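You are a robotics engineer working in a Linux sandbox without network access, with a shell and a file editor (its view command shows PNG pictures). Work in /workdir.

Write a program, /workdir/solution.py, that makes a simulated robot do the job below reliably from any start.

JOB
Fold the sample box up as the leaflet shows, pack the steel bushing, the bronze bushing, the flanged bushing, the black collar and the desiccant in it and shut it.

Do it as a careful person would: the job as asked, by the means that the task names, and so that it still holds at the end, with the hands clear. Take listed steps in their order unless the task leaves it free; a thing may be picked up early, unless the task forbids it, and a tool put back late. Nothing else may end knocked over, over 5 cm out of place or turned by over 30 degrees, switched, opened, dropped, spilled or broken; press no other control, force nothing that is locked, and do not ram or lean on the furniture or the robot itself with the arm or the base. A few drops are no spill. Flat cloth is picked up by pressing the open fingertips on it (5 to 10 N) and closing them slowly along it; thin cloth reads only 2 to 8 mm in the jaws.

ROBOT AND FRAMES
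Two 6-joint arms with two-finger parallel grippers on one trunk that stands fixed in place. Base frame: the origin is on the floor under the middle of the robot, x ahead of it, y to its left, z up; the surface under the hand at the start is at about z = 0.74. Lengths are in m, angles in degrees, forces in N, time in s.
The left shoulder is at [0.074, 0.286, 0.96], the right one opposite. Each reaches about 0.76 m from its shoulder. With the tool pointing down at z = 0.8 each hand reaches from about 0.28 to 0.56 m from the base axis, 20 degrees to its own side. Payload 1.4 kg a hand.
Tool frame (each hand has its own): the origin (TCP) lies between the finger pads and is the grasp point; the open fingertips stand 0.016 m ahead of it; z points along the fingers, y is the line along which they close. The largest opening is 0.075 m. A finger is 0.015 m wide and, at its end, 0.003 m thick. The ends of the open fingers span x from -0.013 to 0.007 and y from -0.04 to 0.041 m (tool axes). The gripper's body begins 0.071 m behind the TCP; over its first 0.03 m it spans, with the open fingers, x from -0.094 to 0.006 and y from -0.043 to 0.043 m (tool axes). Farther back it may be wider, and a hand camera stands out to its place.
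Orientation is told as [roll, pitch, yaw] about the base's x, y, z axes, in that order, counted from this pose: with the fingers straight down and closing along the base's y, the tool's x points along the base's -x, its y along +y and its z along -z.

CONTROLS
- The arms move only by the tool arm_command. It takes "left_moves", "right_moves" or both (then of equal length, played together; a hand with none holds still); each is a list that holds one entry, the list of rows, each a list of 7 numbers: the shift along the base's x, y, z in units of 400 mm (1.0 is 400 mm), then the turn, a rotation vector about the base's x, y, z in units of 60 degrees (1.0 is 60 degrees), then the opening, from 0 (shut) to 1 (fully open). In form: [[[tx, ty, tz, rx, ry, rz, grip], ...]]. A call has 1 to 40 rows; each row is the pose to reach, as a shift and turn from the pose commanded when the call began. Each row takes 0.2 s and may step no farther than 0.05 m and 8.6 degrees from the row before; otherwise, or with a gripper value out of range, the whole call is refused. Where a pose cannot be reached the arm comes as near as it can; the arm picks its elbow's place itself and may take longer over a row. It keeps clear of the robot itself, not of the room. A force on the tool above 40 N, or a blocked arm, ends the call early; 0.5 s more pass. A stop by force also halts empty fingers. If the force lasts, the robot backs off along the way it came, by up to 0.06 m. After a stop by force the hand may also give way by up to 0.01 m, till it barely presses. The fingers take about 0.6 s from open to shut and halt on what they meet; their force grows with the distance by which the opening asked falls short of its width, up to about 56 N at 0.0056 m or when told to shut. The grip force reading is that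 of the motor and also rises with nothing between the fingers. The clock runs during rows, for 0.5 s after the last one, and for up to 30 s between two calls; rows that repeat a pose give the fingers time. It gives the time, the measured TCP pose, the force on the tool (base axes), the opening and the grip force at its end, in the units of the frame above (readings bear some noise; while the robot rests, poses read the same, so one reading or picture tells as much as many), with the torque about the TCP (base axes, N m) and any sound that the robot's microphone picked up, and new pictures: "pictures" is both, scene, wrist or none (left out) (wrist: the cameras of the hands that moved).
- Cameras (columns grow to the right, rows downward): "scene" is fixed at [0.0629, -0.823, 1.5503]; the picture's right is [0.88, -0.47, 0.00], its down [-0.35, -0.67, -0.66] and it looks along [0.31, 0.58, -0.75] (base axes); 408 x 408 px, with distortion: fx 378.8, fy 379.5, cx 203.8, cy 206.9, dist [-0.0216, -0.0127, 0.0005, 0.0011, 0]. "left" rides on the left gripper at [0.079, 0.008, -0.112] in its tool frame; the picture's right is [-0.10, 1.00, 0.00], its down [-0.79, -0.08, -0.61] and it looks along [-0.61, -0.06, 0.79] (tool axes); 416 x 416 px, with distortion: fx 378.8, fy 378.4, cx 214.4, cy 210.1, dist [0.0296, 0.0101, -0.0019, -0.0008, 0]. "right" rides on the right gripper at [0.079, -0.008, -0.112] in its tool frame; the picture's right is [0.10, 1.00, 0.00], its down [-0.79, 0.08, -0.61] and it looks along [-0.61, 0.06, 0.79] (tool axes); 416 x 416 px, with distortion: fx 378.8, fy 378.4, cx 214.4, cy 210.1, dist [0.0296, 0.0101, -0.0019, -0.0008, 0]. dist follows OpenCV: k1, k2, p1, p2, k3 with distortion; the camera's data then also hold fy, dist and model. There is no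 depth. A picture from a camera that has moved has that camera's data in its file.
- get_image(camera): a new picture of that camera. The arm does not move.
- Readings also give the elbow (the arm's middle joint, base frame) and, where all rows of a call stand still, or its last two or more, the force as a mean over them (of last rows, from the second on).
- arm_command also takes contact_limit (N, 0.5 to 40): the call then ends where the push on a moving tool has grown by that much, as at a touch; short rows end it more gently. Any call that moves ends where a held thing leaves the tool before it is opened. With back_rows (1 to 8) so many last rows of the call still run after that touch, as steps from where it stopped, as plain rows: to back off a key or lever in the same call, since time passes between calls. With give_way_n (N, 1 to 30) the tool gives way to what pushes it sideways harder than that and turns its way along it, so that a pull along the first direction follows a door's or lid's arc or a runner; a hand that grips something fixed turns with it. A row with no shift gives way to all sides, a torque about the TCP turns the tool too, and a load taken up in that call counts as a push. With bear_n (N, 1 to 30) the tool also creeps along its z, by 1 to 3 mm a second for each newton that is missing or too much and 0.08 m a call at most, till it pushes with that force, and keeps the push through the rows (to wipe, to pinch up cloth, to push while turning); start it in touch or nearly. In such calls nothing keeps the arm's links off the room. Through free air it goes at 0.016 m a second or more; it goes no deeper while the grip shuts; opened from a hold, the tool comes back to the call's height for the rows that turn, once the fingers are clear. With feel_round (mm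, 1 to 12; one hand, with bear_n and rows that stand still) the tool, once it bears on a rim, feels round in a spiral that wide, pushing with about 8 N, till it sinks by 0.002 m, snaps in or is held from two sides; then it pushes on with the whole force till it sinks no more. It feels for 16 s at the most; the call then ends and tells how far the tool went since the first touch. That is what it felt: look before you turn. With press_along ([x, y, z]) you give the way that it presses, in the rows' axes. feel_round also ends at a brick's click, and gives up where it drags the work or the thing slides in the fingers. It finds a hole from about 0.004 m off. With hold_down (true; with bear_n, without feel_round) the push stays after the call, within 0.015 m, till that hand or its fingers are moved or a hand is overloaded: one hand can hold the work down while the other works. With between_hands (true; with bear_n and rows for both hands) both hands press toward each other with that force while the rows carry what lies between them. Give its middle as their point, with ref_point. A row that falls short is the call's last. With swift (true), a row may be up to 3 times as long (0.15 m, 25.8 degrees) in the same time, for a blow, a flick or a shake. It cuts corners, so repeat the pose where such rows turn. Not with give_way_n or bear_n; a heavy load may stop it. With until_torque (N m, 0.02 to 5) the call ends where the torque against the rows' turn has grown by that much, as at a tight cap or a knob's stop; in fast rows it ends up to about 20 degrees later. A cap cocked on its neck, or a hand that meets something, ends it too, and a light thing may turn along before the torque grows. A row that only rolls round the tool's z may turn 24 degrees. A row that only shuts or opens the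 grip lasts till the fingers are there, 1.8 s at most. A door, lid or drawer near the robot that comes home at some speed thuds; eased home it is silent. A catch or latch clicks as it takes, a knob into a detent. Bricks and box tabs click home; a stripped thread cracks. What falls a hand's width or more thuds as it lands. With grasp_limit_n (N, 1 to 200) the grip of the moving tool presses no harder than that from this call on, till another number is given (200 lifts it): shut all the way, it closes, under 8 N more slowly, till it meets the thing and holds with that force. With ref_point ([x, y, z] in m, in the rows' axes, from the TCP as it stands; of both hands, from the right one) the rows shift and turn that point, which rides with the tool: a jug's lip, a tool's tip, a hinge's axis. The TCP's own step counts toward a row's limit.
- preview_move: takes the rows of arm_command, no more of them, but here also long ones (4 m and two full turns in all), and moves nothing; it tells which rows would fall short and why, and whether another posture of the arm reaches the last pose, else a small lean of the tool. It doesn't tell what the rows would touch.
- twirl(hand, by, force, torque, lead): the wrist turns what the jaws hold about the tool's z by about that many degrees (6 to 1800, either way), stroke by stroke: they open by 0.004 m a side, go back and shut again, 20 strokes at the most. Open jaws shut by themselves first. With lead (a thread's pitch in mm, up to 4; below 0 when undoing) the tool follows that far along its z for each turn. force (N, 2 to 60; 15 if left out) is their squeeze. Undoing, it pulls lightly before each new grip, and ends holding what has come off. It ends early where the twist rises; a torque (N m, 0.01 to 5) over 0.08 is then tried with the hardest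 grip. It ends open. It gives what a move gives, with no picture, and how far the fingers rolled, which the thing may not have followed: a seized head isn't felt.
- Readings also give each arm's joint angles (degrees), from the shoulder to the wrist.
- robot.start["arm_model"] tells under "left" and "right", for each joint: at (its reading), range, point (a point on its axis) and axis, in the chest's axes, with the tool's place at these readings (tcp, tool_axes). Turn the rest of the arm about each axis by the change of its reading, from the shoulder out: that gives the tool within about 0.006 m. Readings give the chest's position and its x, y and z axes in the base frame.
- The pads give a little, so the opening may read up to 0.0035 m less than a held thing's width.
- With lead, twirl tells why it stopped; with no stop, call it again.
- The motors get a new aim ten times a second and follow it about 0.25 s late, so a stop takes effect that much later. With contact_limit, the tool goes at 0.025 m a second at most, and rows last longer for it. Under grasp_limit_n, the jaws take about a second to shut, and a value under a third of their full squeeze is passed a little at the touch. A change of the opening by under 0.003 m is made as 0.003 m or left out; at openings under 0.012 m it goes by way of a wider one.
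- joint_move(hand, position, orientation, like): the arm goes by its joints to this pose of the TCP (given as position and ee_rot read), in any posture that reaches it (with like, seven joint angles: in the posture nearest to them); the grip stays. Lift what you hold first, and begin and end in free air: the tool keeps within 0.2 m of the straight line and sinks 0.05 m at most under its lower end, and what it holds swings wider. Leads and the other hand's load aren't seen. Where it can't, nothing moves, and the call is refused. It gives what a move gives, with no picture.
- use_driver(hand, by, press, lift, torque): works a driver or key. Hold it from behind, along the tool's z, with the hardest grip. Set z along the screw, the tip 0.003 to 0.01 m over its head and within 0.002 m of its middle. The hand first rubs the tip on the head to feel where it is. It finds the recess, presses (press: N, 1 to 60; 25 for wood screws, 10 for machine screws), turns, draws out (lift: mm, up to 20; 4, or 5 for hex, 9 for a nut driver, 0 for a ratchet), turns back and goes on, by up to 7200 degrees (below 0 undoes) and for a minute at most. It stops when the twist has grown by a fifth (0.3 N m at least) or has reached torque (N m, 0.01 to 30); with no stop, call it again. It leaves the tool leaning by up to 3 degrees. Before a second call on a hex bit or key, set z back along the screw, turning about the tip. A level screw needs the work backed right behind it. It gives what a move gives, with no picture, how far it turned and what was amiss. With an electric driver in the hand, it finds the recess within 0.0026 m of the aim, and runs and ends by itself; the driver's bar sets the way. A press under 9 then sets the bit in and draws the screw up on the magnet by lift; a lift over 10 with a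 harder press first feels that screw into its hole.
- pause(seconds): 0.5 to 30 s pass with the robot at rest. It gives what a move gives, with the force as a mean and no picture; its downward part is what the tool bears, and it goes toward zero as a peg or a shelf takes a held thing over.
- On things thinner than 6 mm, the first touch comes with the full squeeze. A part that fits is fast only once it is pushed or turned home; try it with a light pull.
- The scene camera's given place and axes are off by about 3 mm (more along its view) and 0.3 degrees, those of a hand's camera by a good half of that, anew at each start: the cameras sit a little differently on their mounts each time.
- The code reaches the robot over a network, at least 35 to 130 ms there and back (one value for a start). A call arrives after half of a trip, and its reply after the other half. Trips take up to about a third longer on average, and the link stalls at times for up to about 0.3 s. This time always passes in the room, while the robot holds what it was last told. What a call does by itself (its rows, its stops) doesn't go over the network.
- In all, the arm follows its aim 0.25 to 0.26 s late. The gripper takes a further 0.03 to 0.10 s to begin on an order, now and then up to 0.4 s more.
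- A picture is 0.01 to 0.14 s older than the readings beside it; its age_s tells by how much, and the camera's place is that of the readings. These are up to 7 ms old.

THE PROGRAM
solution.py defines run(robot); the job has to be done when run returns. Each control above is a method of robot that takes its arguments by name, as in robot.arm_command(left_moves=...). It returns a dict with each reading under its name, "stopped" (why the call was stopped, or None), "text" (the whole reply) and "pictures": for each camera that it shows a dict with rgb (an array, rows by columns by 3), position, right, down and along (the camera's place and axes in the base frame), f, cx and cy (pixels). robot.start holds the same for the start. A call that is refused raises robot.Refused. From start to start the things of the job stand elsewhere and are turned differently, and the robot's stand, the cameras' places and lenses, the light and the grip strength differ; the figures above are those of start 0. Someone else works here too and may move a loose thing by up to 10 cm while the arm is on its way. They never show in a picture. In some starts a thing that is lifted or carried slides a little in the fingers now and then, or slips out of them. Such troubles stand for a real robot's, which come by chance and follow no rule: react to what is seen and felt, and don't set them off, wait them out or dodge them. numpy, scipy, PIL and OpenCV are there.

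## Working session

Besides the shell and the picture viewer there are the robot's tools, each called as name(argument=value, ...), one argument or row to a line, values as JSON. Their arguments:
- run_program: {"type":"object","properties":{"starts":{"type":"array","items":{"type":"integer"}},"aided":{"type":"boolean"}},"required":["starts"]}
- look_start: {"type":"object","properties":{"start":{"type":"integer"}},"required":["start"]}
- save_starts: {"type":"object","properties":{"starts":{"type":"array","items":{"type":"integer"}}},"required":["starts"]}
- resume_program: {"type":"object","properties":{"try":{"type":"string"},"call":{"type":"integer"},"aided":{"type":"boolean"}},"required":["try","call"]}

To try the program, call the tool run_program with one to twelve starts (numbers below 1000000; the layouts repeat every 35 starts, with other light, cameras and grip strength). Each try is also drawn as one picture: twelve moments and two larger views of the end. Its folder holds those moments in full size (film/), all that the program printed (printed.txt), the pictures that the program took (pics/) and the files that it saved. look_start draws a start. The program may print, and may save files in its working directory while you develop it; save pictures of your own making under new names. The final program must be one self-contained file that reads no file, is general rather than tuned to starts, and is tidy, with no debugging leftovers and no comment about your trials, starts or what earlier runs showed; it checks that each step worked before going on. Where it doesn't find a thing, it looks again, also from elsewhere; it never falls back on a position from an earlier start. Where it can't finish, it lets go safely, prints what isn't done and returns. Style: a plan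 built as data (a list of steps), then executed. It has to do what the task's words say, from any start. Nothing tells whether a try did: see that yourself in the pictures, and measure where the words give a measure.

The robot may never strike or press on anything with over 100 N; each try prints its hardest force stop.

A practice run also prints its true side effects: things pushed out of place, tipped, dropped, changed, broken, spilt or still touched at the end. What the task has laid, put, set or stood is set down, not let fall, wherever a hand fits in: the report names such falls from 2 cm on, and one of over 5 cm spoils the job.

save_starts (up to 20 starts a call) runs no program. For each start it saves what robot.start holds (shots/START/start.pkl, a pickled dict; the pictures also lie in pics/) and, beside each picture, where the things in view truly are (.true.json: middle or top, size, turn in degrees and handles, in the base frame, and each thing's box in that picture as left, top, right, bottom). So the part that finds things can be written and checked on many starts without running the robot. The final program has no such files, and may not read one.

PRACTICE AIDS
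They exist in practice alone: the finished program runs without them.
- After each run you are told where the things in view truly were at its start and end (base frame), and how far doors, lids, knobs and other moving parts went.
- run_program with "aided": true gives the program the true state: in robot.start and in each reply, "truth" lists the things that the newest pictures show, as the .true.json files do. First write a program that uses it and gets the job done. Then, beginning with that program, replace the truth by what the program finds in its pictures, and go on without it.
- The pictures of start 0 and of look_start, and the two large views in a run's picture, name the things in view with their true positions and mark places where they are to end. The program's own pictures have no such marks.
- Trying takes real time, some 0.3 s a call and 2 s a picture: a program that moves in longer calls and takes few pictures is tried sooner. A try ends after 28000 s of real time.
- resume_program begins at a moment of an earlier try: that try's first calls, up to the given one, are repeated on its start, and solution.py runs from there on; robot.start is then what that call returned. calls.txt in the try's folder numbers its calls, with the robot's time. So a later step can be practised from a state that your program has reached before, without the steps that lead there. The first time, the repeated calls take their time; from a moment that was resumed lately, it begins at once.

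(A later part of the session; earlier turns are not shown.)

View /workdir/runs/115_start105/film.png

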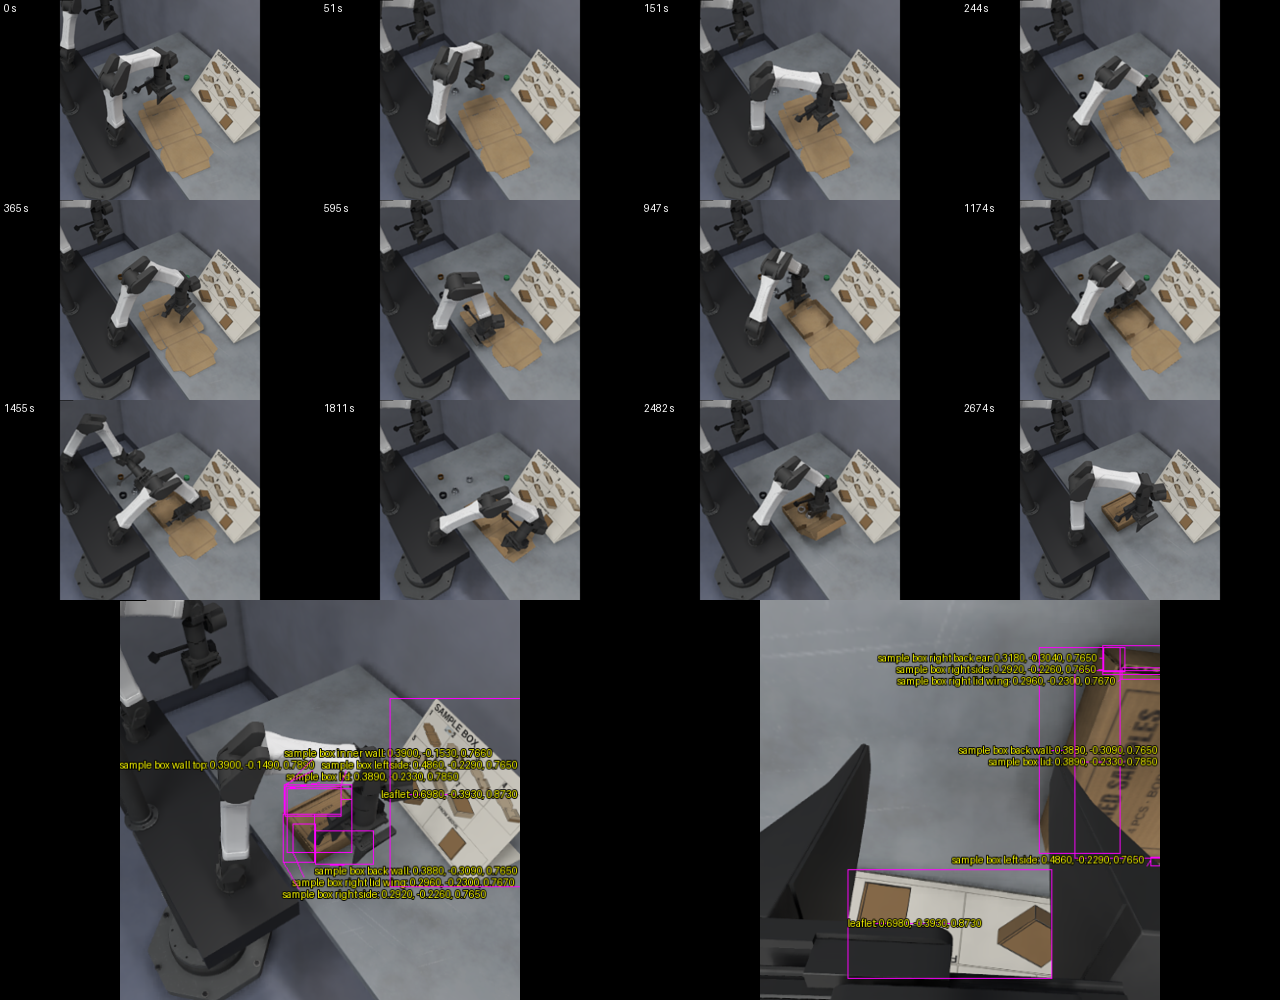

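```bash
cd /workdir && ls runs/115_start105/pics | tail -24; ls runs/115_start105/film; tail -5 runs/115_start105/calls.txt; grep -c . runs/115_start105/calls.txt; grep -i -n "click" runs/115_start105/calls.txt | head; cat p7_pack.py
```

```text
944_right.json
944_right.png
951_right.json
951_right.png
957_right.json
957_right.png
960_right.json
960_right.png
963_right.json
963_right.png
970_right.json
970_right.png
977_right.json
977_right.png
980_right.json
980_right.png
987_right.json
987_right.png
993_right.json
993_right.png
996_right.json
996_right.png
999_right.json
999_right.png
00_0s.png
01_51s.png
02_151s.png
03_244s.png
04_365s.png
05_595s.png
06_947s.png
07_1174s.png
08_1455s.png
09_1811s.png
10_2482s.png
11_2674s.png
1006 2664.1 s arm_command
1007 2664.2 s get_image
1008 2669.4 s arm_command
1009 2669.4 s get_image
1010 2673.9 s arm_command
1010


# ---------------------------------------------------------------- packing

def grasp(job, hand, name, xy, tilt, spare, floor=0, headings=None):
    """The best way for a hand, tilted so far, to stand round a part at xy with spare mm in the jaws; None if there is none."""
    part, best = PARTS[name], (3, None)
    ahead, leeway = np.interp(tilt, [44, 51, 52], [4, -2, -8]), 0 if floor or tilt > 45 else 8 * MM
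    for heading in headings or hand.arm.bearing(xy) + np.array([0, 15, -15, 30, -30, 50, -50, 70, -70, 90, -90]):
        z = floor + max(6 + (part.diameter - part.waist) / 4, 1.6 * (tilt - 45)) + 5.5 * sin(tilt) + ahead * cos(tilt)
        w = drawn_back(dict(p=np.array([*xy, TABLE + z * MM]), R=facing(heading, tilt), push=NONE), -ahead)
        beyond = dict(w, p=w['p'] + leeway * turn(Z, hand.arm.bearing(xy)) @ X)
        if hand.arm.reach([above(beyond, 66 if floor else 36), w]) == 2 and job.apart(hand, w):
            room = min(10, job.room(w, part.diameter + spare, name))
            best = max(best, (room, w), key=lambda entry: entry[0])
            if room == 10:
                break
    return best[1]


def in_the_way(job, xy):
    """Whether a part there would meet the box's front or the left hand at work on it."""
    return FAR_X - 0.13 < xy[0] < FAR_X + 0.15 and xy[1] < WALLED_Y + (0.22 if xy[0] < FAR_X + 0.02 else 0.19)


def free_spots(job, name, spots):
    """Those of the spots that leave room round a part, the roomiest first."""
    room = lambda xy: min([np.linalg.norm(xy - other) for n, other in job.parts.items() if n != name] + [0.12])
    return sorted((xy for xy in np.array(spots) if room(xy) > 0.07), key=lambda xy: -room(xy))


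def free_slots(job, name):
    """Places in the box that are clear of the packed parts and of the way of wings and flap, nearest to the part's own first."""
    radius, own = PARTS[name].diameter / 2, np.array(PARTS[name].slot)
    spots = own + 4 * np.mgrid[-28:29, -20:21].reshape(2, -1).T
    gaps = [np.linalg.norm(spots - at, axis=1) - PARTS[other].diameter / 2 for other, at in job.packed.items()]
    room = np.min([*gaps, 86 - np.abs(spots[:, 0]), 72 - np.abs(spots[:, 1] + 8)], 0) - radius
    order = np.argsort(np.linalg.norm(spots - own, axis=1) - 5 * np.minimum(room, 6))
    return [job.box.at(*spots[k], 0)[:2] for k in order if room[k] > 2][:24]


def plan_carry(job, name, goals, hands, floor=0):
    """A hand, how it takes the part, and how it sets it down at the first of the goals that it can; or None."""
    headings = [job.box.yaw + swing for swing in (0, 15, -15)] if floor else None
    for tilt in (0, 10, 20) if floor else (0, 10, 20, 30, 38, 44, 47, 49, 51, 52):
        for hand in hands:
            pick = grasp(job, hand, name, job.parts[name], tilt, 24)
            for goal in goals if pick else []:
                place = grasp(job, hand, name, goal, tilt, 9 if floor else 20, floor, headings)
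                if place:
                    return hand, pick, place, goal
    return None


def take_hold(hand, part, pick):
    """Shuts the jaws on a part, above its flange and well below its top; gives how much higher (mm) than planned they hold it."""
    up = 0
    for last in (False, False, True):
        hand.move(above(pick, 20), above(pick, up, rows=3), settle=3, within=3)
        hand.jaws(0, 40)
        hang, on_flange = (hand.arm.pose()[0] - pick['p'])[2] / MM, hand.arm.width > part.waist + 4
        if last or (hang < 7 and not on_flange):
            return hang
        hand.jaws(part.diameter + 20)
        up += 3 if on_flange else -3


def carry(job, name, hand, pick, place, goal, floor=0):
    """Takes a part to the goal. Gives whether it is seen to stand there; else its place is known anew or not at all."""
    part, xy, height = PARTS[name], job.parts[name], 78 if floor else 46
    job.alone(hand).travel(above(pick, 32, grip=part.diameter + 24), height=42, settle=1)
    seen = job.sight_part(hand, name, xy)
    del job.parts[name]
    if seen is None:
        return False
    if np.linalg.norm(seen - xy) > 0.008:
        job.parts[name] = seen
        return False
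    pick = dict(pick, p=pick['p'] + [*(seen - xy), 0], rough=True)
    hang = take_hold(hand, part, pick)
    pick, place, height = above(pick, hang), above(place, hang), height + max(0, hang)
    try:
        hand.pinch(40, part.waist - 5, part.waist + 4, name)
        hand.travel(above(place, 60 if floor else 30), height, settle=1)
        if floor and not job.box_stays(hand):
            raise Trouble('the box has moved')
        hand.move(above(place, 8), settle=1)
    except Trouble:
        if hand.arm.width > part.waist - 5 and np.linalg.norm(hand.arm.pose()[0] - pick['p']) > 0.01:
            hand.travel(pick, height)
        hand.jaws(part.diameter + 8)
        hand.move(above(hand.here(), 50, rough=True))
        return False
    hand.persist(dict(place, push=-1.5 * Z, at=0, rows=3), dict(rows=2), dict(push=NONE, rows=2))
    hand.persist(dict(grip=part.waist + (9 if floor else 20), rows=5))
    hand.persist(above(place, 62 if floor else 40, rough=True, rows=4))
    seen = job.sight_part(hand, name, goal, floor)
    if seen is not None:
        job.parts[name] = seen
    return seen is not None and np.linalg.norm(seen - goal) < 0.02


def rake(job, name):
    """Draws a part that is too far off to be grasped nearer, under the fingertips of the left hand laid on its side."""
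    hand, xy = job.alone(job.left), job.parts[name]
    bearing = hand.arm.bearing(xy)
    near = -turn(Z, bearing) @ X

    def on(stance, mm):
        return dict(p=[*xy, TABLE + (PARTS[name].height + 2) * MM] + mm * MM * near, R=facing(bearing, stance[0]) @ turn(Z, stance[1]), grip=0)

    stances = [(tilt, roll) for tilt in (52, 56, 60, 64) for roll in (90, -90)]
    stance, n = hand.choose(stances, lambda stance: [above(on(stance, 4), 26), on(stance, 4), on(stance, 50)])
    if n < 3:
        raise Trouble(f'the {name} is out of reach')
    hand.travel(above(on(stance, 4), 12), height=46, settle=1)
    hand.bear(on(stance, 4), 5)
    hand.persist(dict(on(stance, 50), push=2 * near - 5 * Z), dict(push=NONE, rows=2), above(on(stance, 50), 40), step=0.006)
    job.parts[name] = xy + 0.04 * near[:2]


def clear_the_way(job):
    """Finds the parts, and sets aside those that stand where the box's front is to be worked on."""
    spots = [(x, y) for y in np.arange(0.04, 0.3, 0.04) for x in np.arange(0.32, 0.55, 0.04)]
    job.survey()
    for name in PARTS:
        for _ in range(5):
            if name in job.parts and in_the_way(job, job.parts[name]):
                plan = plan_carry(job, name, free_spots(job, name, spots), [job.left])
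                if plan and not carry(job, name, *plan) and name not in job.parts:
                    job.survey()


def look_inside(job):
    """Makes sure of the box's place, and notes which parts stand in it."""
    hand, box, back = job.alone(job.right), job.box, job.box.angle['back']
    job.expect(4, 2, {'back': (back, back - 15, back + 5)})
    job.look(hand)
    place_box(job, 'far', WALLED_Y, slack=2.5)
    poses = list(job.viewpoints(hand, box.at(0, 0, 20), 0.25))
    inside = job.spot_parts([job.view_from(hand, w) for w in poses[:3]], list(PARTS), TABLE + CARD * MM)
    job.parts = {name: xy for name, xy in job.parts.items() if name not in inside}
    job.packed = {name: job.on_box(xy) for name, xy in inside.items()}


def pack(job, name):
    """The right hand puts the part in its place; a part beyond its reach is first set down nearer."""
    relay = [(x, y) for x in np.arange(0.36, 0.47, 0.025) for y in np.arange(-0.06, 0.07, 0.025) if np.hypot(x - 0.06, y + 0.3) < 0.47]
    for _ in range(10):
        if name not in job.parts:
            look_inside(job)
        if name in job.packed:
            return
        if name not in job.parts:
            job.survey()
        if name not in job.parts:
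            raise Trouble(f'the {name} is not to be seen')
        plan = plan_carry(job, name, free_slots(job, name), [job.right], CARD)
        if plan:
            done = carry(job, name, *plan, CARD)
            if name in job.parts and job.in_box(job.parts[name]):
                job.packed[name] = job.on_box(job.parts.pop(name))
                if done:
                    return
            continue
        plan = plan_carry(job, name, free_spots(job, name, relay), [job.left, job.right])
        if plan:
            carry(job, name, *plan)
        else:
            rake(job, name)
    raise Trouble(f'the {name} does not get into the box')


def check_contents(job):
    look_inside(job)
    for name in PARTS:
        if name not in job.packed:
            pack(job, name)


def clear_hands(job):
    job.park(job.left)
    job.park(job.right)


# ---------------------------------------------------------------- the plan

PLAN = [
    ('find the blank', find_blank),
    ('calibrate the right hand', calibrate, 'right'),
    ("find the table's edge", find_table_edge),
    ('square the blank', place_box, 'far', FLAT_Y),
    ('calibrate the left hand', calibrate, 'left'),
    ('find the parts', clear_the_way),
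    *[(f'fold up the {side} side', fold_up, f'{side} side', FLAT_Y) for side in ('far', 'near')],
    *[(f'fold in the {side} {end} ear', fold_ear, side, end) for side in ('near', 'far') for end in ('back', 'front')],
    ('crease the inner wall', fold_up, 'inner', FLAT_Y),
    ('raise the front wall', fold_up, 'front', FLAT_Y),
    ('roll in and lock the inner wall', lock_front),
    ('fold up the near wing', fold_wing, 'near wing'),
    ('fold up the flap', fold_up, 'flap', WALLED_Y),
    ('fold up the far wing', fold_up, 'far wing', WALLED_Y),
    ('raise the back wall', raise_back),
    ('press the front wall home', press_home),
    *[(f'pack the {name}', pack, name) for name in PARTS],
    ('check the contents', check_contents),
    ('shut the lid', close_lid),
    ('take the hands clear', clear_hands),
]


def attempt(job, step, arguments, tries=3):
    """Does a step; after a trouble it lets go, looks at the box and begins the step anew. Gives the last trouble, if it fails."""
    trouble = None
    for _ in range(tries):
        try:
            if trouble and step not in (find_blank, calibrate):
                job.expect(8, 3)
                job.look(job.right, 3)
            return step(job, *arguments)
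        except (Trouble, job.robot.Refused) as error:
            trouble = error
            if "robot's body" in str(error):
                job.standoff = min(job.standoff + 0.015, 0.03)
            job.let_go()
    return trouble


def run(robot):
    job = Job(robot)
    for number, (_, step, *arguments) in enumerate(PLAN):
        trouble = attempt(job, step, arguments)
        if trouble:
            print(f'Stopped: {trouble}. Not done: ' + '; '.join(entry[0] for entry in PLAN[number:]) + '.')
            return
```

```bash
cd /workdir && grep -n "def close_lid" -A70 p6_shut.py | head -130; tail -120 runs/115_start105/calls.txt | awk '{printf "%s:%s ", $1,$4}' | sed 's/arm_command/A/g; s/get_image/I/g; s/preview_move/P/g'
```

```text
203:def close_lid(job):
204-    """The right hand pushes the lid over. The left holds the front wall, and its inner finger guides the flap in."""
205-    left, right, box = job.left, job.right, job.box
206-    job.look(job.alone(right))
207-    if box.angle['back'] + box.angle['lid'] < 70:
208-        place_box(job, 'far', WALLED_Y, slack=2.5)
209-    back, lid, span = box.angle['back'], box.angle['lid'], Straddle(job, -30)
210-    horn = lambda roll, width=12: span((73 + width * cos(roll), 43 + width * sin(roll)), roll, width, ramp=False)
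211-    right.travel(on_lid(box, back, lid, 175, 35, 10), height=120)
212-    right.move(on_lid(box, back, lid, 150, 35, 22, rough=True), on_lid(box, back, lid, 120, 22, 30, rough=True))
213-    left.travel(above(span((92, 35), -32, 32), 35), height=85, settle=1)
214-    left.move(span((92, 35), -32, 32), settle=1)
215-    left.persist(dict(horn(-32), rows=4), settle=1)
216-    left.pinch(6, 7, 22, 'front wall')
217-    job.expect(6, 3, {'back': (47, 30, 91), 'lid': (25, 0, 92)})
218-    right.persist(*[on_lid(box, max(b, back), max(a, lid), 110, 2, 34, force, rows=4, rough=True) for b, a, force in
219-                    ((50, 4, 0.5), (65, 8, 1), (80, 10, 1.5), (88, 20, 2), (89, 35, 2)) if b + a > back + lid + 5])
220-    seated = push_lid(job, [(89, 44, 32, 2), (89, 53, 30, 2), (89, 62, 28, 2)])
221-    if seated:
222-        left.persist(dict(horn(-17), grip=0, rows=6))
223-        seated = push_lid(job, [(89, angle, 25, 2.5) for angle in (68, 76, 84)])
224-    if not seated:
225-        right.persist(on_lid(box, 85, 25, 110, 10, 34, rows=10, rough=True), on_lid(box, 45, 15, 120, 25, 30, rows=8, rough=True))
226-    left.jaws(20)
227-    left.persist(drawn_back(left.here(), 45), span((135, 90), -35, 20))
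228-    if seated:
229-        right.persist(on_lid(box, 90, 90, 105, 2, 15, 3, rows=4), on_lid(box, 90, 90, 105, 2, 15, 7, rows=4))
230-        right.wait(8)
231-        right.persist(dict(push=NONE, rows=3), on_lid(box, 85, 80, 105, 50, 15, rows=8))
232-    right.move(dict(p=box.at(-20, box.local(right.here()['p'])[1], 215), rough=True))
233-    box.angle.update(back=50, lid=45)
234-    look_at_lid(job)
235-    if box.angle['lid'] + box.angle['back'] < 172:
236-        raise Trouble('the lid does not stay shut')
891:I 892:A 893:A 894:I 895:A 896:A 897:I 898:A 899:A 900:A 901:A 902:A 903:A 904:I 905:A 906:A 907:A 908:A 909:A 910:I 911:A 912:A 913:I 914:A 915:A 916:A 917:A 918:A 919:A 920:I 921:A 922:A 923:A 924:A 925:A 926:I 927:A 928:A 929:I 930:A 931:A 932:I 933:A 934:A 935:A 936:A 937:A 938:A 939:A 940:A 941:A 942:A 943:A 944:A 945:A 946:A 947:I 948:A 949:A 950:I 951:A 952:A 953:A 954:A 955:A 956:A 957:I 958:A 959:A 960:A 961:A 962:A 963:I 964:A 965:I 966:A 967:I 968:A 969:I 970:A 971:I 972:A 973:I 974:A 975:I 976:A 977:I 978:A 979:A 980:A 981:A 982:A 983:A 984:A 985:A 986:A 987:A 988:A 989:A 990:A 991:A 992:A 993:A 994:A 995:A 996:A 997:A 998:pause 999:A 1000:A 1001:A 1002:A 1003:I 1004:A 1005:I 1006:A 1007:I 1008:A 1009:I 1010:A 
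```

```bash
cd /workdir && cat > mont.py <<'E'
import sys,glob,os,re
from PIL import Image, ImageDraw
ds=sys.argv[2:]
rows=[]
for d in ds:
    calls=[l.split() for l in open(d+'/calls.txt')]
    fs=sorted(glob.glob(d+'/pics/*.png'),key=lambda f:int(os.path.basename(f).split('_')[0]))
    n=lambda f:int(os.path.basename(f).split('_')[0])
    last_pause=max(int(c[0]) for c in calls if c[3]=='pause')
    # picture before the lid is pushed
    ims=[int(c[0]) for c in calls if c[3]=='get_image' and int(c[0])<last_pause]
    # longest gap without pictures before the pause
    gaps=[(b-a,a) for a,b in zip(ims,ims[1:]) if b>last_pause-60]
    a=max(gaps)[1] if gaps else ims[-1]
    before=[f for f in fs if n(f)<=a]
    rows.append((d,[before[-4],before[-3],fs[-3],fs[-1]]))
W=312
im=Image.new('RGB',(W*4,W*len(rows)))
for r,(d,fs) in enumerate(rows):
    for c,f in enumerate(fs):
        t=Image.open(f).convert('RGB').resize((W,W)); ImageDraw.Draw(t).text((3,3),d[-3:]+' '+os.path.basename(f),fill=(255,255,0)); im.paste(t,(c*W,r*W))
im.save(sys.argv[1])
E
python mont.py m1.png runs/115_start10[0-4]; python mont.py m2.png runs/115_start10[5-9]
```

```text
(no output)
```

View /workdir/m1.png

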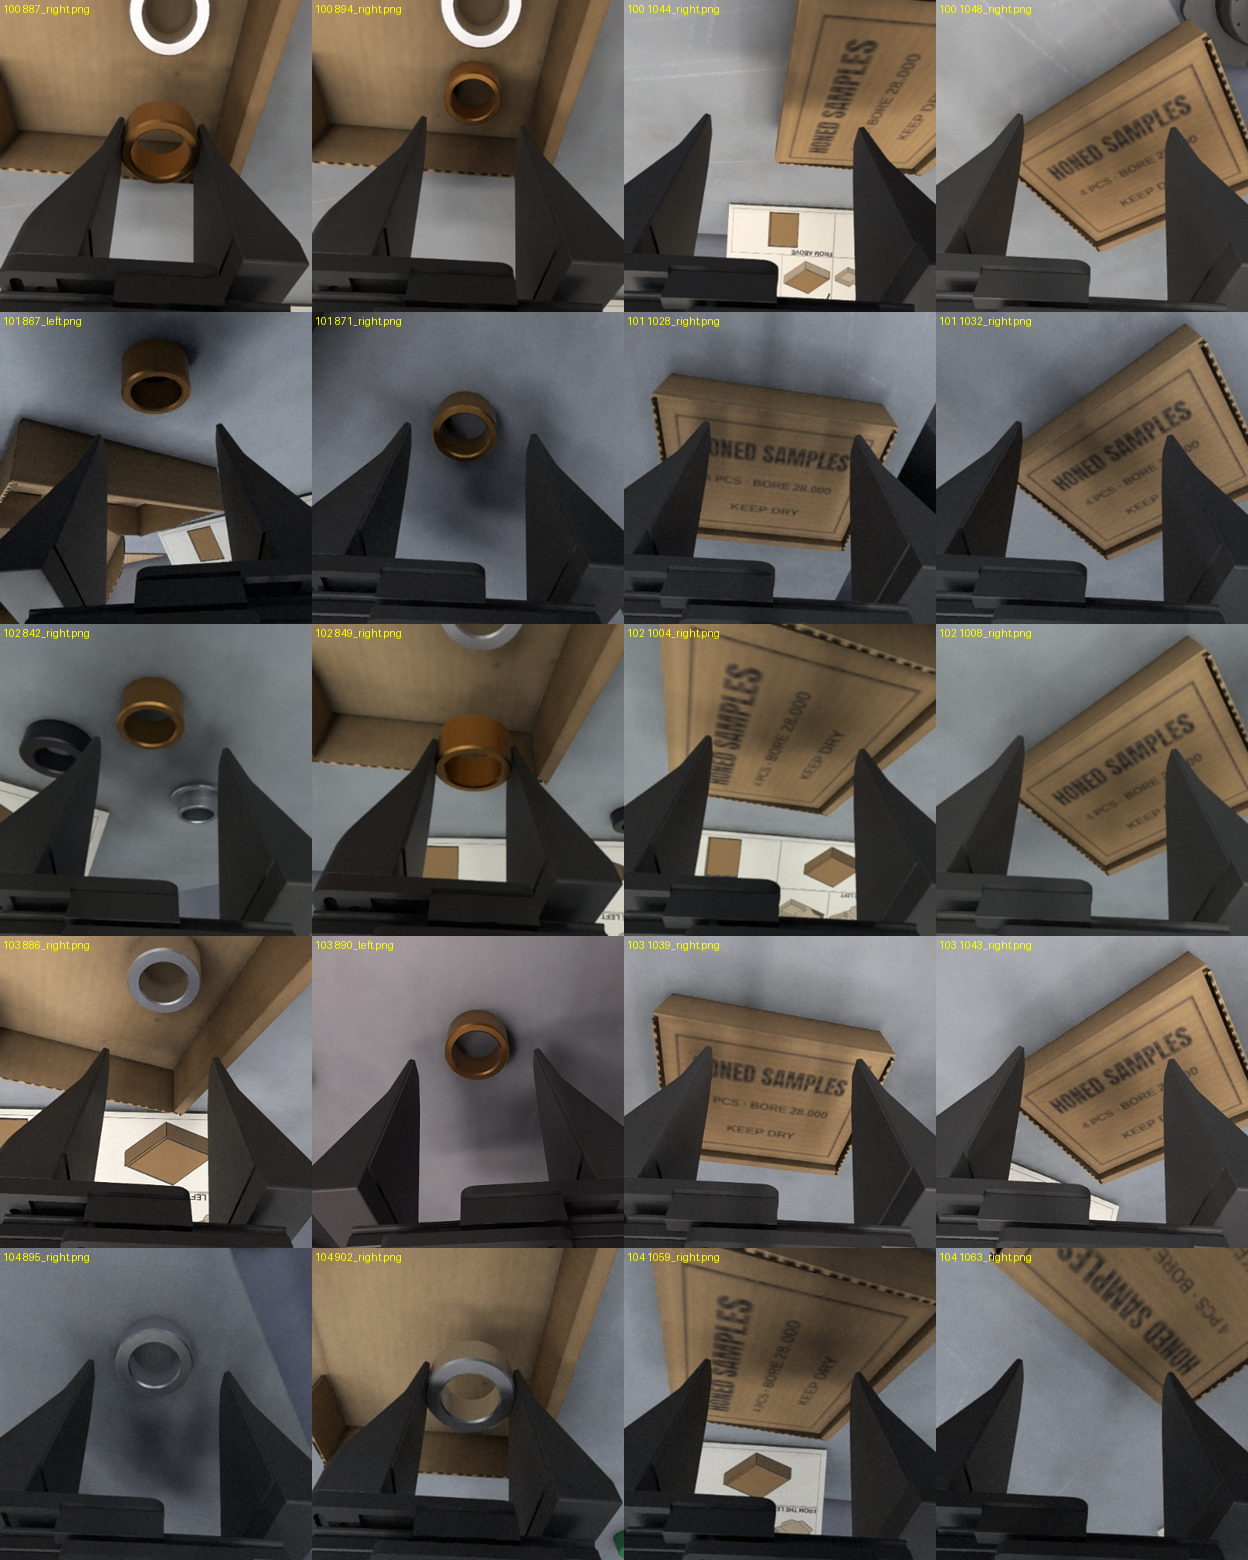

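View /workdir/m2.png

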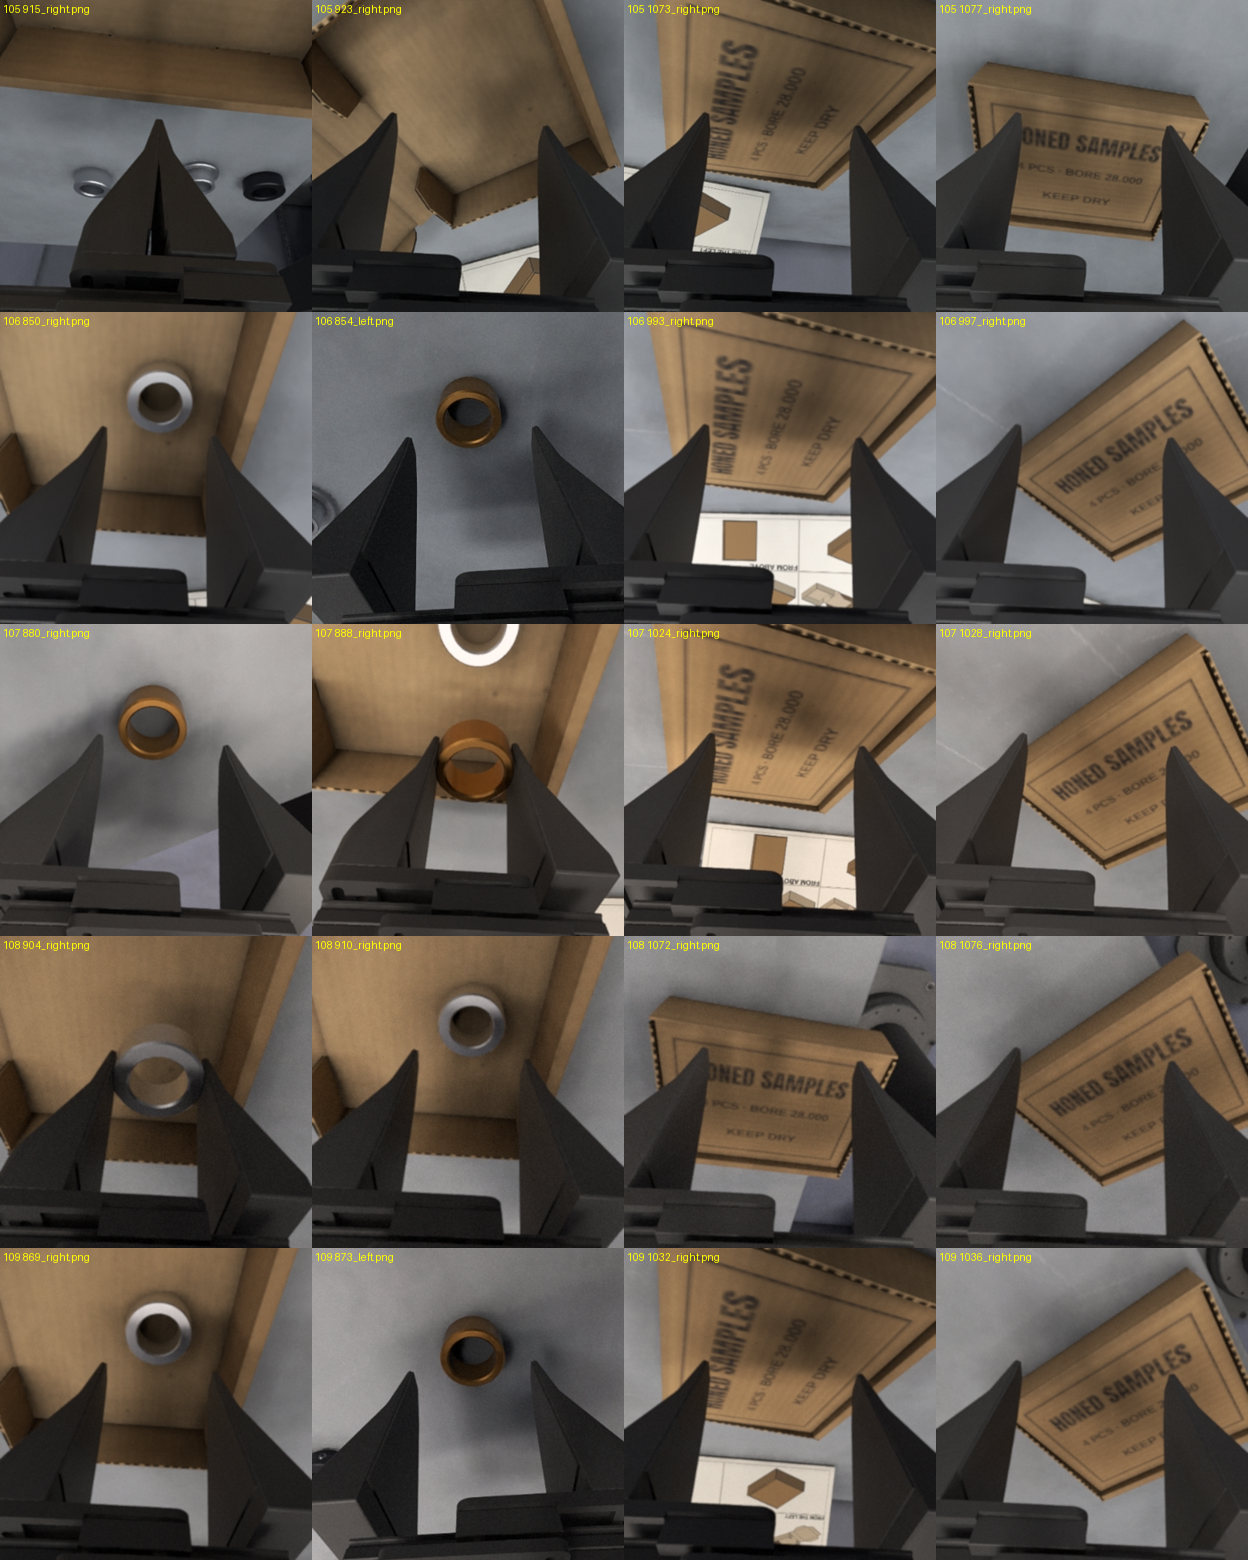

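```bash
cd /workdir && cat > mont.py <<'E'
import sys,glob,os
from PIL import Image, ImageDraw
n=lambda f:int(os.path.basename(f).split('_')[0])
tiles=[]
for d in sys.argv[2:]:
    calls=[l.split() for l in open(d+'/calls.txt')]
    fs=sorted(glob.glob(d+'/pics/*.png'),key=n)
    off=n(fs[-1])-max(int(c[0]) for c in calls if c[3]=='get_image')
    last_pause=max(int(c[0]) for c in calls if c[3]=='pause')+off
    before=[f for f in fs if n(f)<last_pause]
    tiles+=[(d,f) for f in (before[-4],before[-2])]
W=312
im=Image.new('RGB',(W*4,W*((len(tiles)+3)//4)))
for k,(d,f) in enumerate(tiles):
    t=Image.open(f).convert('RGB').resize((W,W)); ImageDraw.Draw(t).text((3,3),d[-3:]+' '+os.path.basename(f),fill=(255,255,0)); im.paste(t,(k%4*W,k//4*W))
im.save(sys.argv[1])
E
python mont.py m1.png runs/115_start10[0-9]
```

```text
(no output)
```

View /workdir/m1.png

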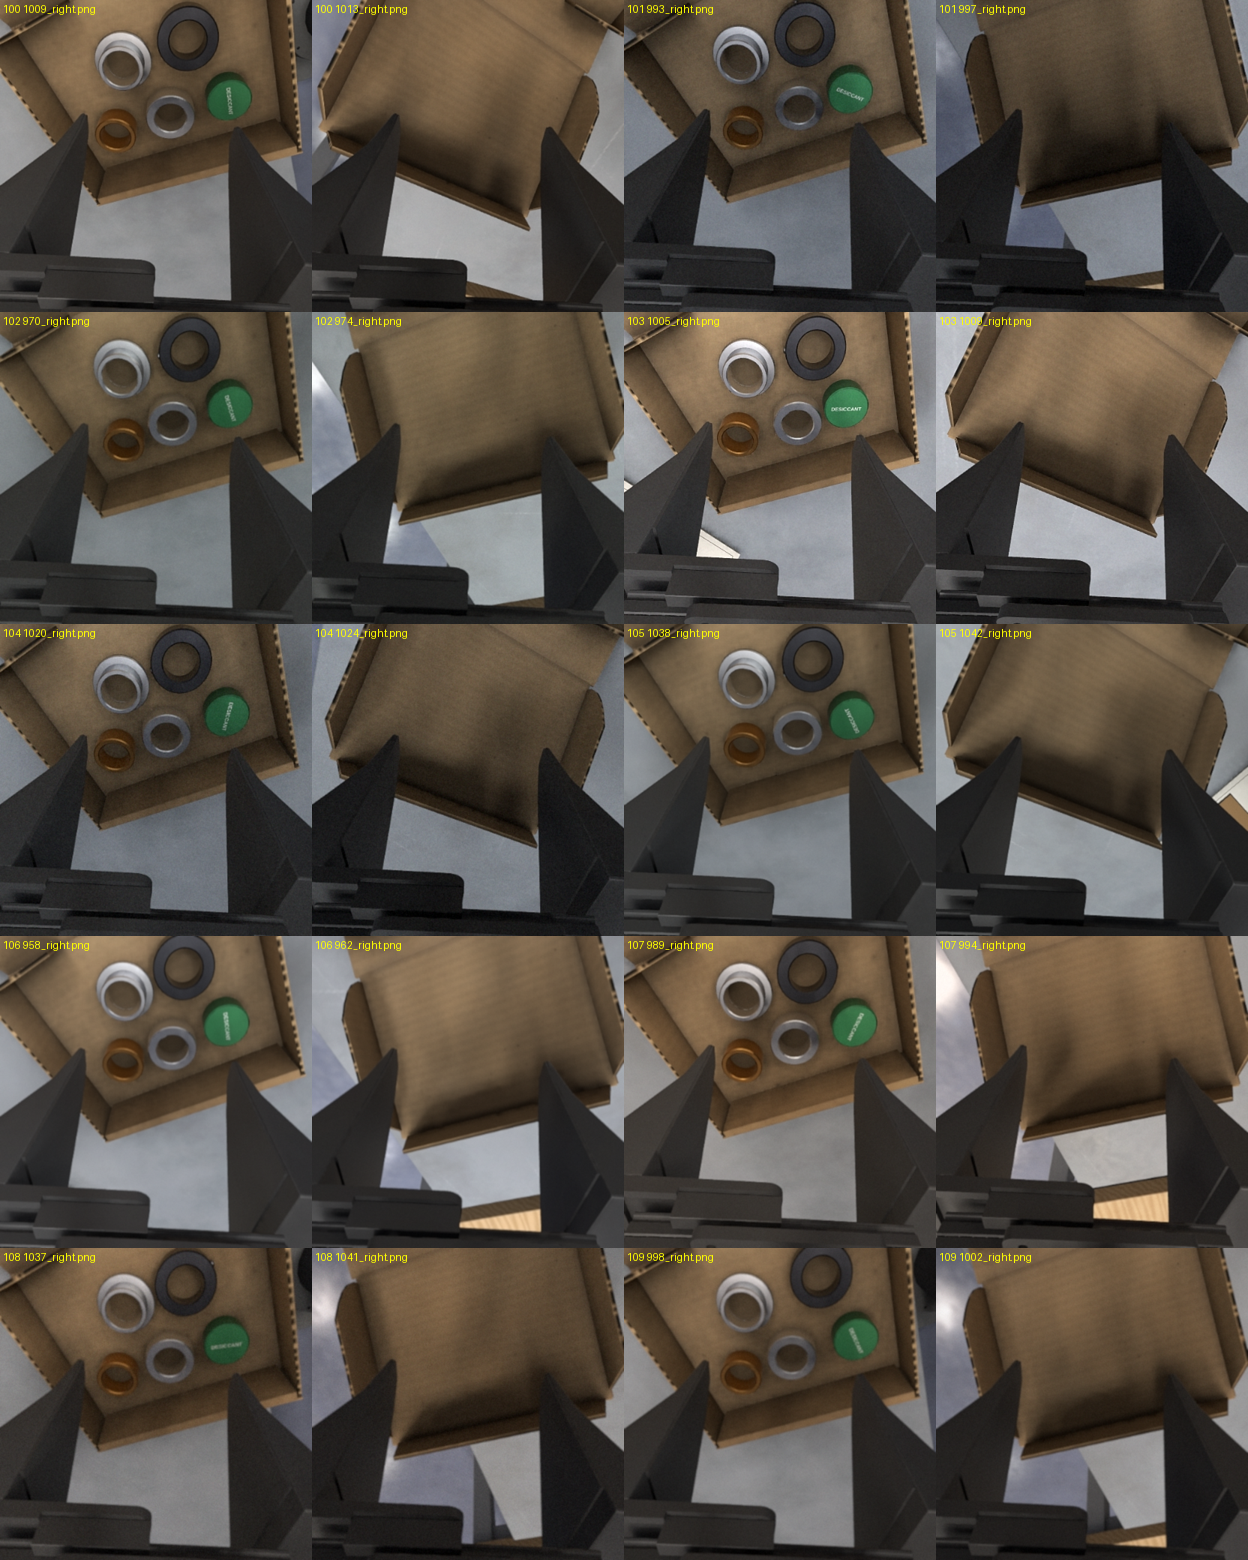

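```bash
cd /workdir && cp solution.py old/final_115.py && sed -n 1,202p p6_shut.py
```

```text
# ---------------------------------------------------------------- the front wall and its lock

class Straddle:
    """Poses of the left hand across the front wall, by its outer fingertip's y and z (mm); a roll below zero leans it outward."""

    def __init__(self, job, x):
        self.box, self.x = job.box, x
        self.pitch = job.left.choose((25, 30, 35, 40), self.extremes)[0]

    def extremes(self, pitch):
        self.pitch = pitch
        return [self((83, 24), 0, 9), self((84, 36), 0, 36), self((120, 70), 0, 30)]

    def __call__(self, outer, roll, width, force=(0, 0), **more):
        middle = np.array(outer) - width / 2 * np.array([cos(roll), sin(roll)])
        pitch = np.interp(roll, [-50, 0], [12, self.pitch])
        R = self.box.R @ turn(X, roll) @ turn(Y, -pitch) @ DOWN
        w = dict(p=self.box.at(self.x, *middle), R=R, grip=width, ramp=True, push=self.box.R @ [0, *force], at=0)
        return drawn_back(w, 5.5 * sin(pitch), **more)


def hold_base(job):
    """The right hand bears on the base, leaning away from the front wall."""
    hand, box = job.right, job.box
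    on = lambda: dict(p=box.at(-18, -55, CARD + 2), R=box.R @ turn(X, 30) @ DOWN, grip=0)
    job.arrive(hand, lambda: drawn_back(on(), 70))
    hand.move(above(on(), 8), settle=1)
    hand.bear(on(), 18)


def roll_in(job, span):
    """The outer finger pushes the front wall upright; the inner one then folds the inner wall down over the ears."""
    hand, box, start = job.left, job.box, job.box.angle['front']

    def under(front, force=0, off=0):
        p, R = box.on('front', 0, 81.6 + np.interp(front, [30, 88], [38, 36]), -off, front=front)
        return span(box.local(p)[1:], -55, 72, force * (R[:, 2] @ box.R)[1:])

    hand.travel(drawn_back(under(start, 0, 6), 50), height=100, settle=1)
    hand.move(under(start, 0, 6), settle=1)
    job.expect(5, 2, {'front': (52, 35, 60), 'top': (40, 0, 80), 'inner': (65, 25, 88)})
    hand.persist(*[under(a, 4.5 * (a - start) / (89 - start)) for a in np.linspace(start, 88, 9)])
    for stage in (((84.5, 37), -55, 42, (-4, 0)), ((84.5, 36), -25, 38, (-2, -1.2)), ((84, 36), 0, 36, (-0.5, -2.5))):
        hand.persist(span(*stage, rows=8), dict(rows=5), grasp_limit_n=15)
    for z, hardest in ((26, 40), (20, 45), (16, 56), (14, 56)):
        hand.persist(span((83.5, z), 0, 32, (0, -6), rows=8), dict(rows=5), grasp_limit_n=15)
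        for squeeze in (15, hardest):
            hand.persist(span((83, z - 2), 0, 9, (0, -6), rows=8, grip=0), dict(rows=5), grasp_limit_n=squeeze)
        if hand.arm.width < 11:
            break
    if not 6 < hand.arm.width < 14:
        raise Trouble('the inner wall does not fold down')
    hand.persist(dict(push=NONE, rows=2), dict(grip=16, rows=3), span((86, 8), 0, 16, (0, -2), rows=6), dict(push=NONE, rows=2))
    hand.pinch(20, 6, 14, 'front wall')


def on_wall_top(box, x, z):
    return dict(p=box.at(x, 75, z), R=box.R @ turn(X, 19) @ turn(Z, 90) @ DOWN, grip=0)


def seat_tabs(job):
    """The right hand presses on the wall's top while the left jaws work the tabs into their slots."""
    left, right, box = job.left, job.right, job.box
    right.persist(dict(push=NONE, rows=2))
    right.travel(on_wall_top(box, 76, 70), height=85, settle=1)
    right.move(on_wall_top(box, 76, 55), settle=1)
    right.bear(on_wall_top(box, 76, 51), 18)
    for press, squeeze in ((18, 10), (22, 6), (25, 20), (28, 8), (28, 30), (28, 12)):
        right.persist(dict(push=-press * Z, rows=3))
        for width in (13, 0):
            if 'click' not in job.heard:
                left.persist(dict(grip=width, rows=9), grasp_limit_n=squeeze)
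    left.jaws(15)
    right.wait(5)
    right.persist(dict(push=NONE, rows=3), on_wall_top(box, 76, 80), dict(p=box.at(40, -80, 110)))
    left.persist(dict(grip=30, rows=4), *([] if 'click' in job.heard else [Straddle(job, -55)((108, 36), -30, OPEN, rows=8)]))
    left.persist(drawn_back(left.here(), 70))


def lock_front(job):
    if job.box.angle['front'] > 80:
        return
    job.alone(job.right)
    place_box(job, 'front', WALLED_Y)
    for side in ('far', 'near'):
        slide(job, None, f'{side} side')
    job.look(job.right)
    hold_base(job)
    job.heard = ''
    try:
        roll_in(job, Straddle(job, -55))
        seat_tabs(job)
    finally:
        if 'click' in job.heard:
            job.expect(4, 2, {'front': (89, 87, 91), 'top': (88, 80, 96), 'inner': (91, 84, 100)})
            job.expect(0, 0, {f'{side} {name}': (89, 86, 91) for side in ('near', 'far') for name in ('side', 'front ear')})
    job.look(job.alone(job.right), 3)
    if job.box.angle['front'] < 80:
        raise Trouble('the inner wall does not lock')


# ---------------------------------------------------------------- the lid

def pin_base(job):
    """The left hand bears on the base, reaching in over the front wall with its body turned away from the right hand."""
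    hand, p = job.left, job.box.at(-35, 8, CARD + 2)
    on = lambda tilt: above(dict(p=p, R=facing(hand.arm.bearing(p), tilt) @ turn(Z, 45), grip=0), 4 * sin(tilt))
    tilt = hand.choose((31, 35, 39), lambda tilt: [above(on(tilt), 70), on(tilt)])[0]
    hand.travel(above(on(tilt), 8), height=75, settle=1)
    hand.bear(on(tilt), 18)


def look_at_lid(job):
    """The scene camera tells roughly how the lid stands, before a hand goes near to measure it."""
    job.park(job.alone(job.right))
    view = job.view('scene')
    stands = [dict(back=back, lid=lid) for back in range(0, 91, 10) for lid in range(0 if back < 60 else 60, 91, 10)]
    job.sight.place(view)
    job.sight.weigh([view])
    stand = min(stands, key=lambda angles: job.sight.misfit([view], **angles) - 0.04 * (angles == stands[-1]))
    job.expect(3, 1.5, {name: (angle, angle - 15, min(angle + 15, 93)) for name, angle in stand.items()})
    job.look(job.right, 3)


def raise_back(job):
    """Creases the back wall by the far wing, while the box is empty and can be held down from inside."""
    hand, left, box = job.right, job.left, job.box

    def held(back, stance, force=0):
        p = box.on('far wing', 104, -171, back=back, lid=0, far_wing=88)[0]
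        R = box.R @ turn(X, stance[0] - back) @ turn(Y, -stance[1]) @ turn(Z, 90) @ DOWN
        return dict(p=p, R=R, push=force * box.frames(back=back, lid=0)['lid'][0][:, 2], at=0)

    def astride(back, stance):
        w = held(back, stance)
        return dict(w, p=w['p'] - 45 * MM * box.R @ turn(X, stance[0] - back) @ -Z, grip=34 + stance[1] / 2)

    for _ in range(3):
        if box.angle['back'] + box.angle['lid'] > 30:
            return
        if box.angle['far wing'] < 79:
            fold_wing(job, 'far wing')
        place_box(job, 'far', WALLED_Y)
        start = max(0, box.angle['back'])
        arc = lambda stance: [held(a, stance, min(2, a / 8)) for a in np.arange(start, 89, 4)]
        stances = [(roll, pitch) for roll in (35, 28, 20, 12) for pitch in (0, 10, 20)]
        stance, n = hand.choose(stances, lambda stance: [astride(start, stance)] + arc(stance))
        job.arrive(hand, lambda: astride(start, stance))
        pin_base(job)
        hand.move(held(start, stance), settle=1)
        try:
            hand.pinch(50, 1, 7, 'far wing')
        except Trouble:
            job.expect(3, 1.5, {'far wing': (60, 0, 92)})
            raise
        job.expect(3, 1.5, {'back': (38, 0, 55), 'lid': (2, -5, 20), 'top': (87, 78, 96), 'inner': (93, 84, 102)})
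        way = arc(stance)[:max(1, n - 1)]
        hand.persist(*way)
        hand.wait(10)
        hand.persist(*way[:12:-1], held(46, stance))
        hand.jaws(30)
        hand.move(astride(46, stance))
        home = unit((left.arm.points[0] - left.here()['p']) * [1, 1, 0])
        left.persist(dict(push=NONE, rows=2), dict(p=left.here()['p'] + 0.06 * Z + 0.03 * home),
                     dict(p=left.here()['p'] + 0.07 * Z + 0.17 * home))
        job.look(job.alone(hand))
    raise Trouble('the back wall does not stay up')


def press_home(job):
    """Presses the front wall's top level again, since raising the back wall lifts it a little."""
    hand, box = job.alone(job.right), job.box
    job.arrive(hand, lambda: on_wall_top(box, 0, 75))
    hand.move(on_wall_top(box, 0, 56), settle=1)
    hand.bear(on_wall_top(box, 0, 51), 22)
    hand.wait(2)
    hand.persist(dict(push=NONE, rows=3), on_wall_top(box, 0, 90))
    job.expect(2, 1, {'front': (89, 45, 91), 'top': (89, 84, 96), 'inner': (90, 84, 96)})
    job.look(hand)
    if box.angle['front'] < 80:
        raise Trouble('the front wall has come open')


def on_lid(box, back, lid, s, off, roll, force=0, **more):
    """The right hand's shut tip at the lid's outside, s mm from its hinge."""
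    p, R = box.on('lid', -20, -128.8 - s, -off, back=back, lid=lid)
    return dict(p=p, R=box.R @ turn(X, roll) @ DOWN, push=force * R[:, 2], at=0, grip=0, **more)


def push_lid(job, stages):
    """Pushes the lid on through (back wall's angle, lid's angle, the hand's roll, force); gives whether it follows."""
    hand, box = job.right, job.box
    for back, lid, roll, force in stages:
        w = on_lid(box, back, lid, 105, 2, roll, force, rows=5, rough=True)
        hand.persist(w)
        if (w['p'] - hand.arm.pose()[0]) @ unit(w['push']) > 14 * MM:
            return False
    return True
```

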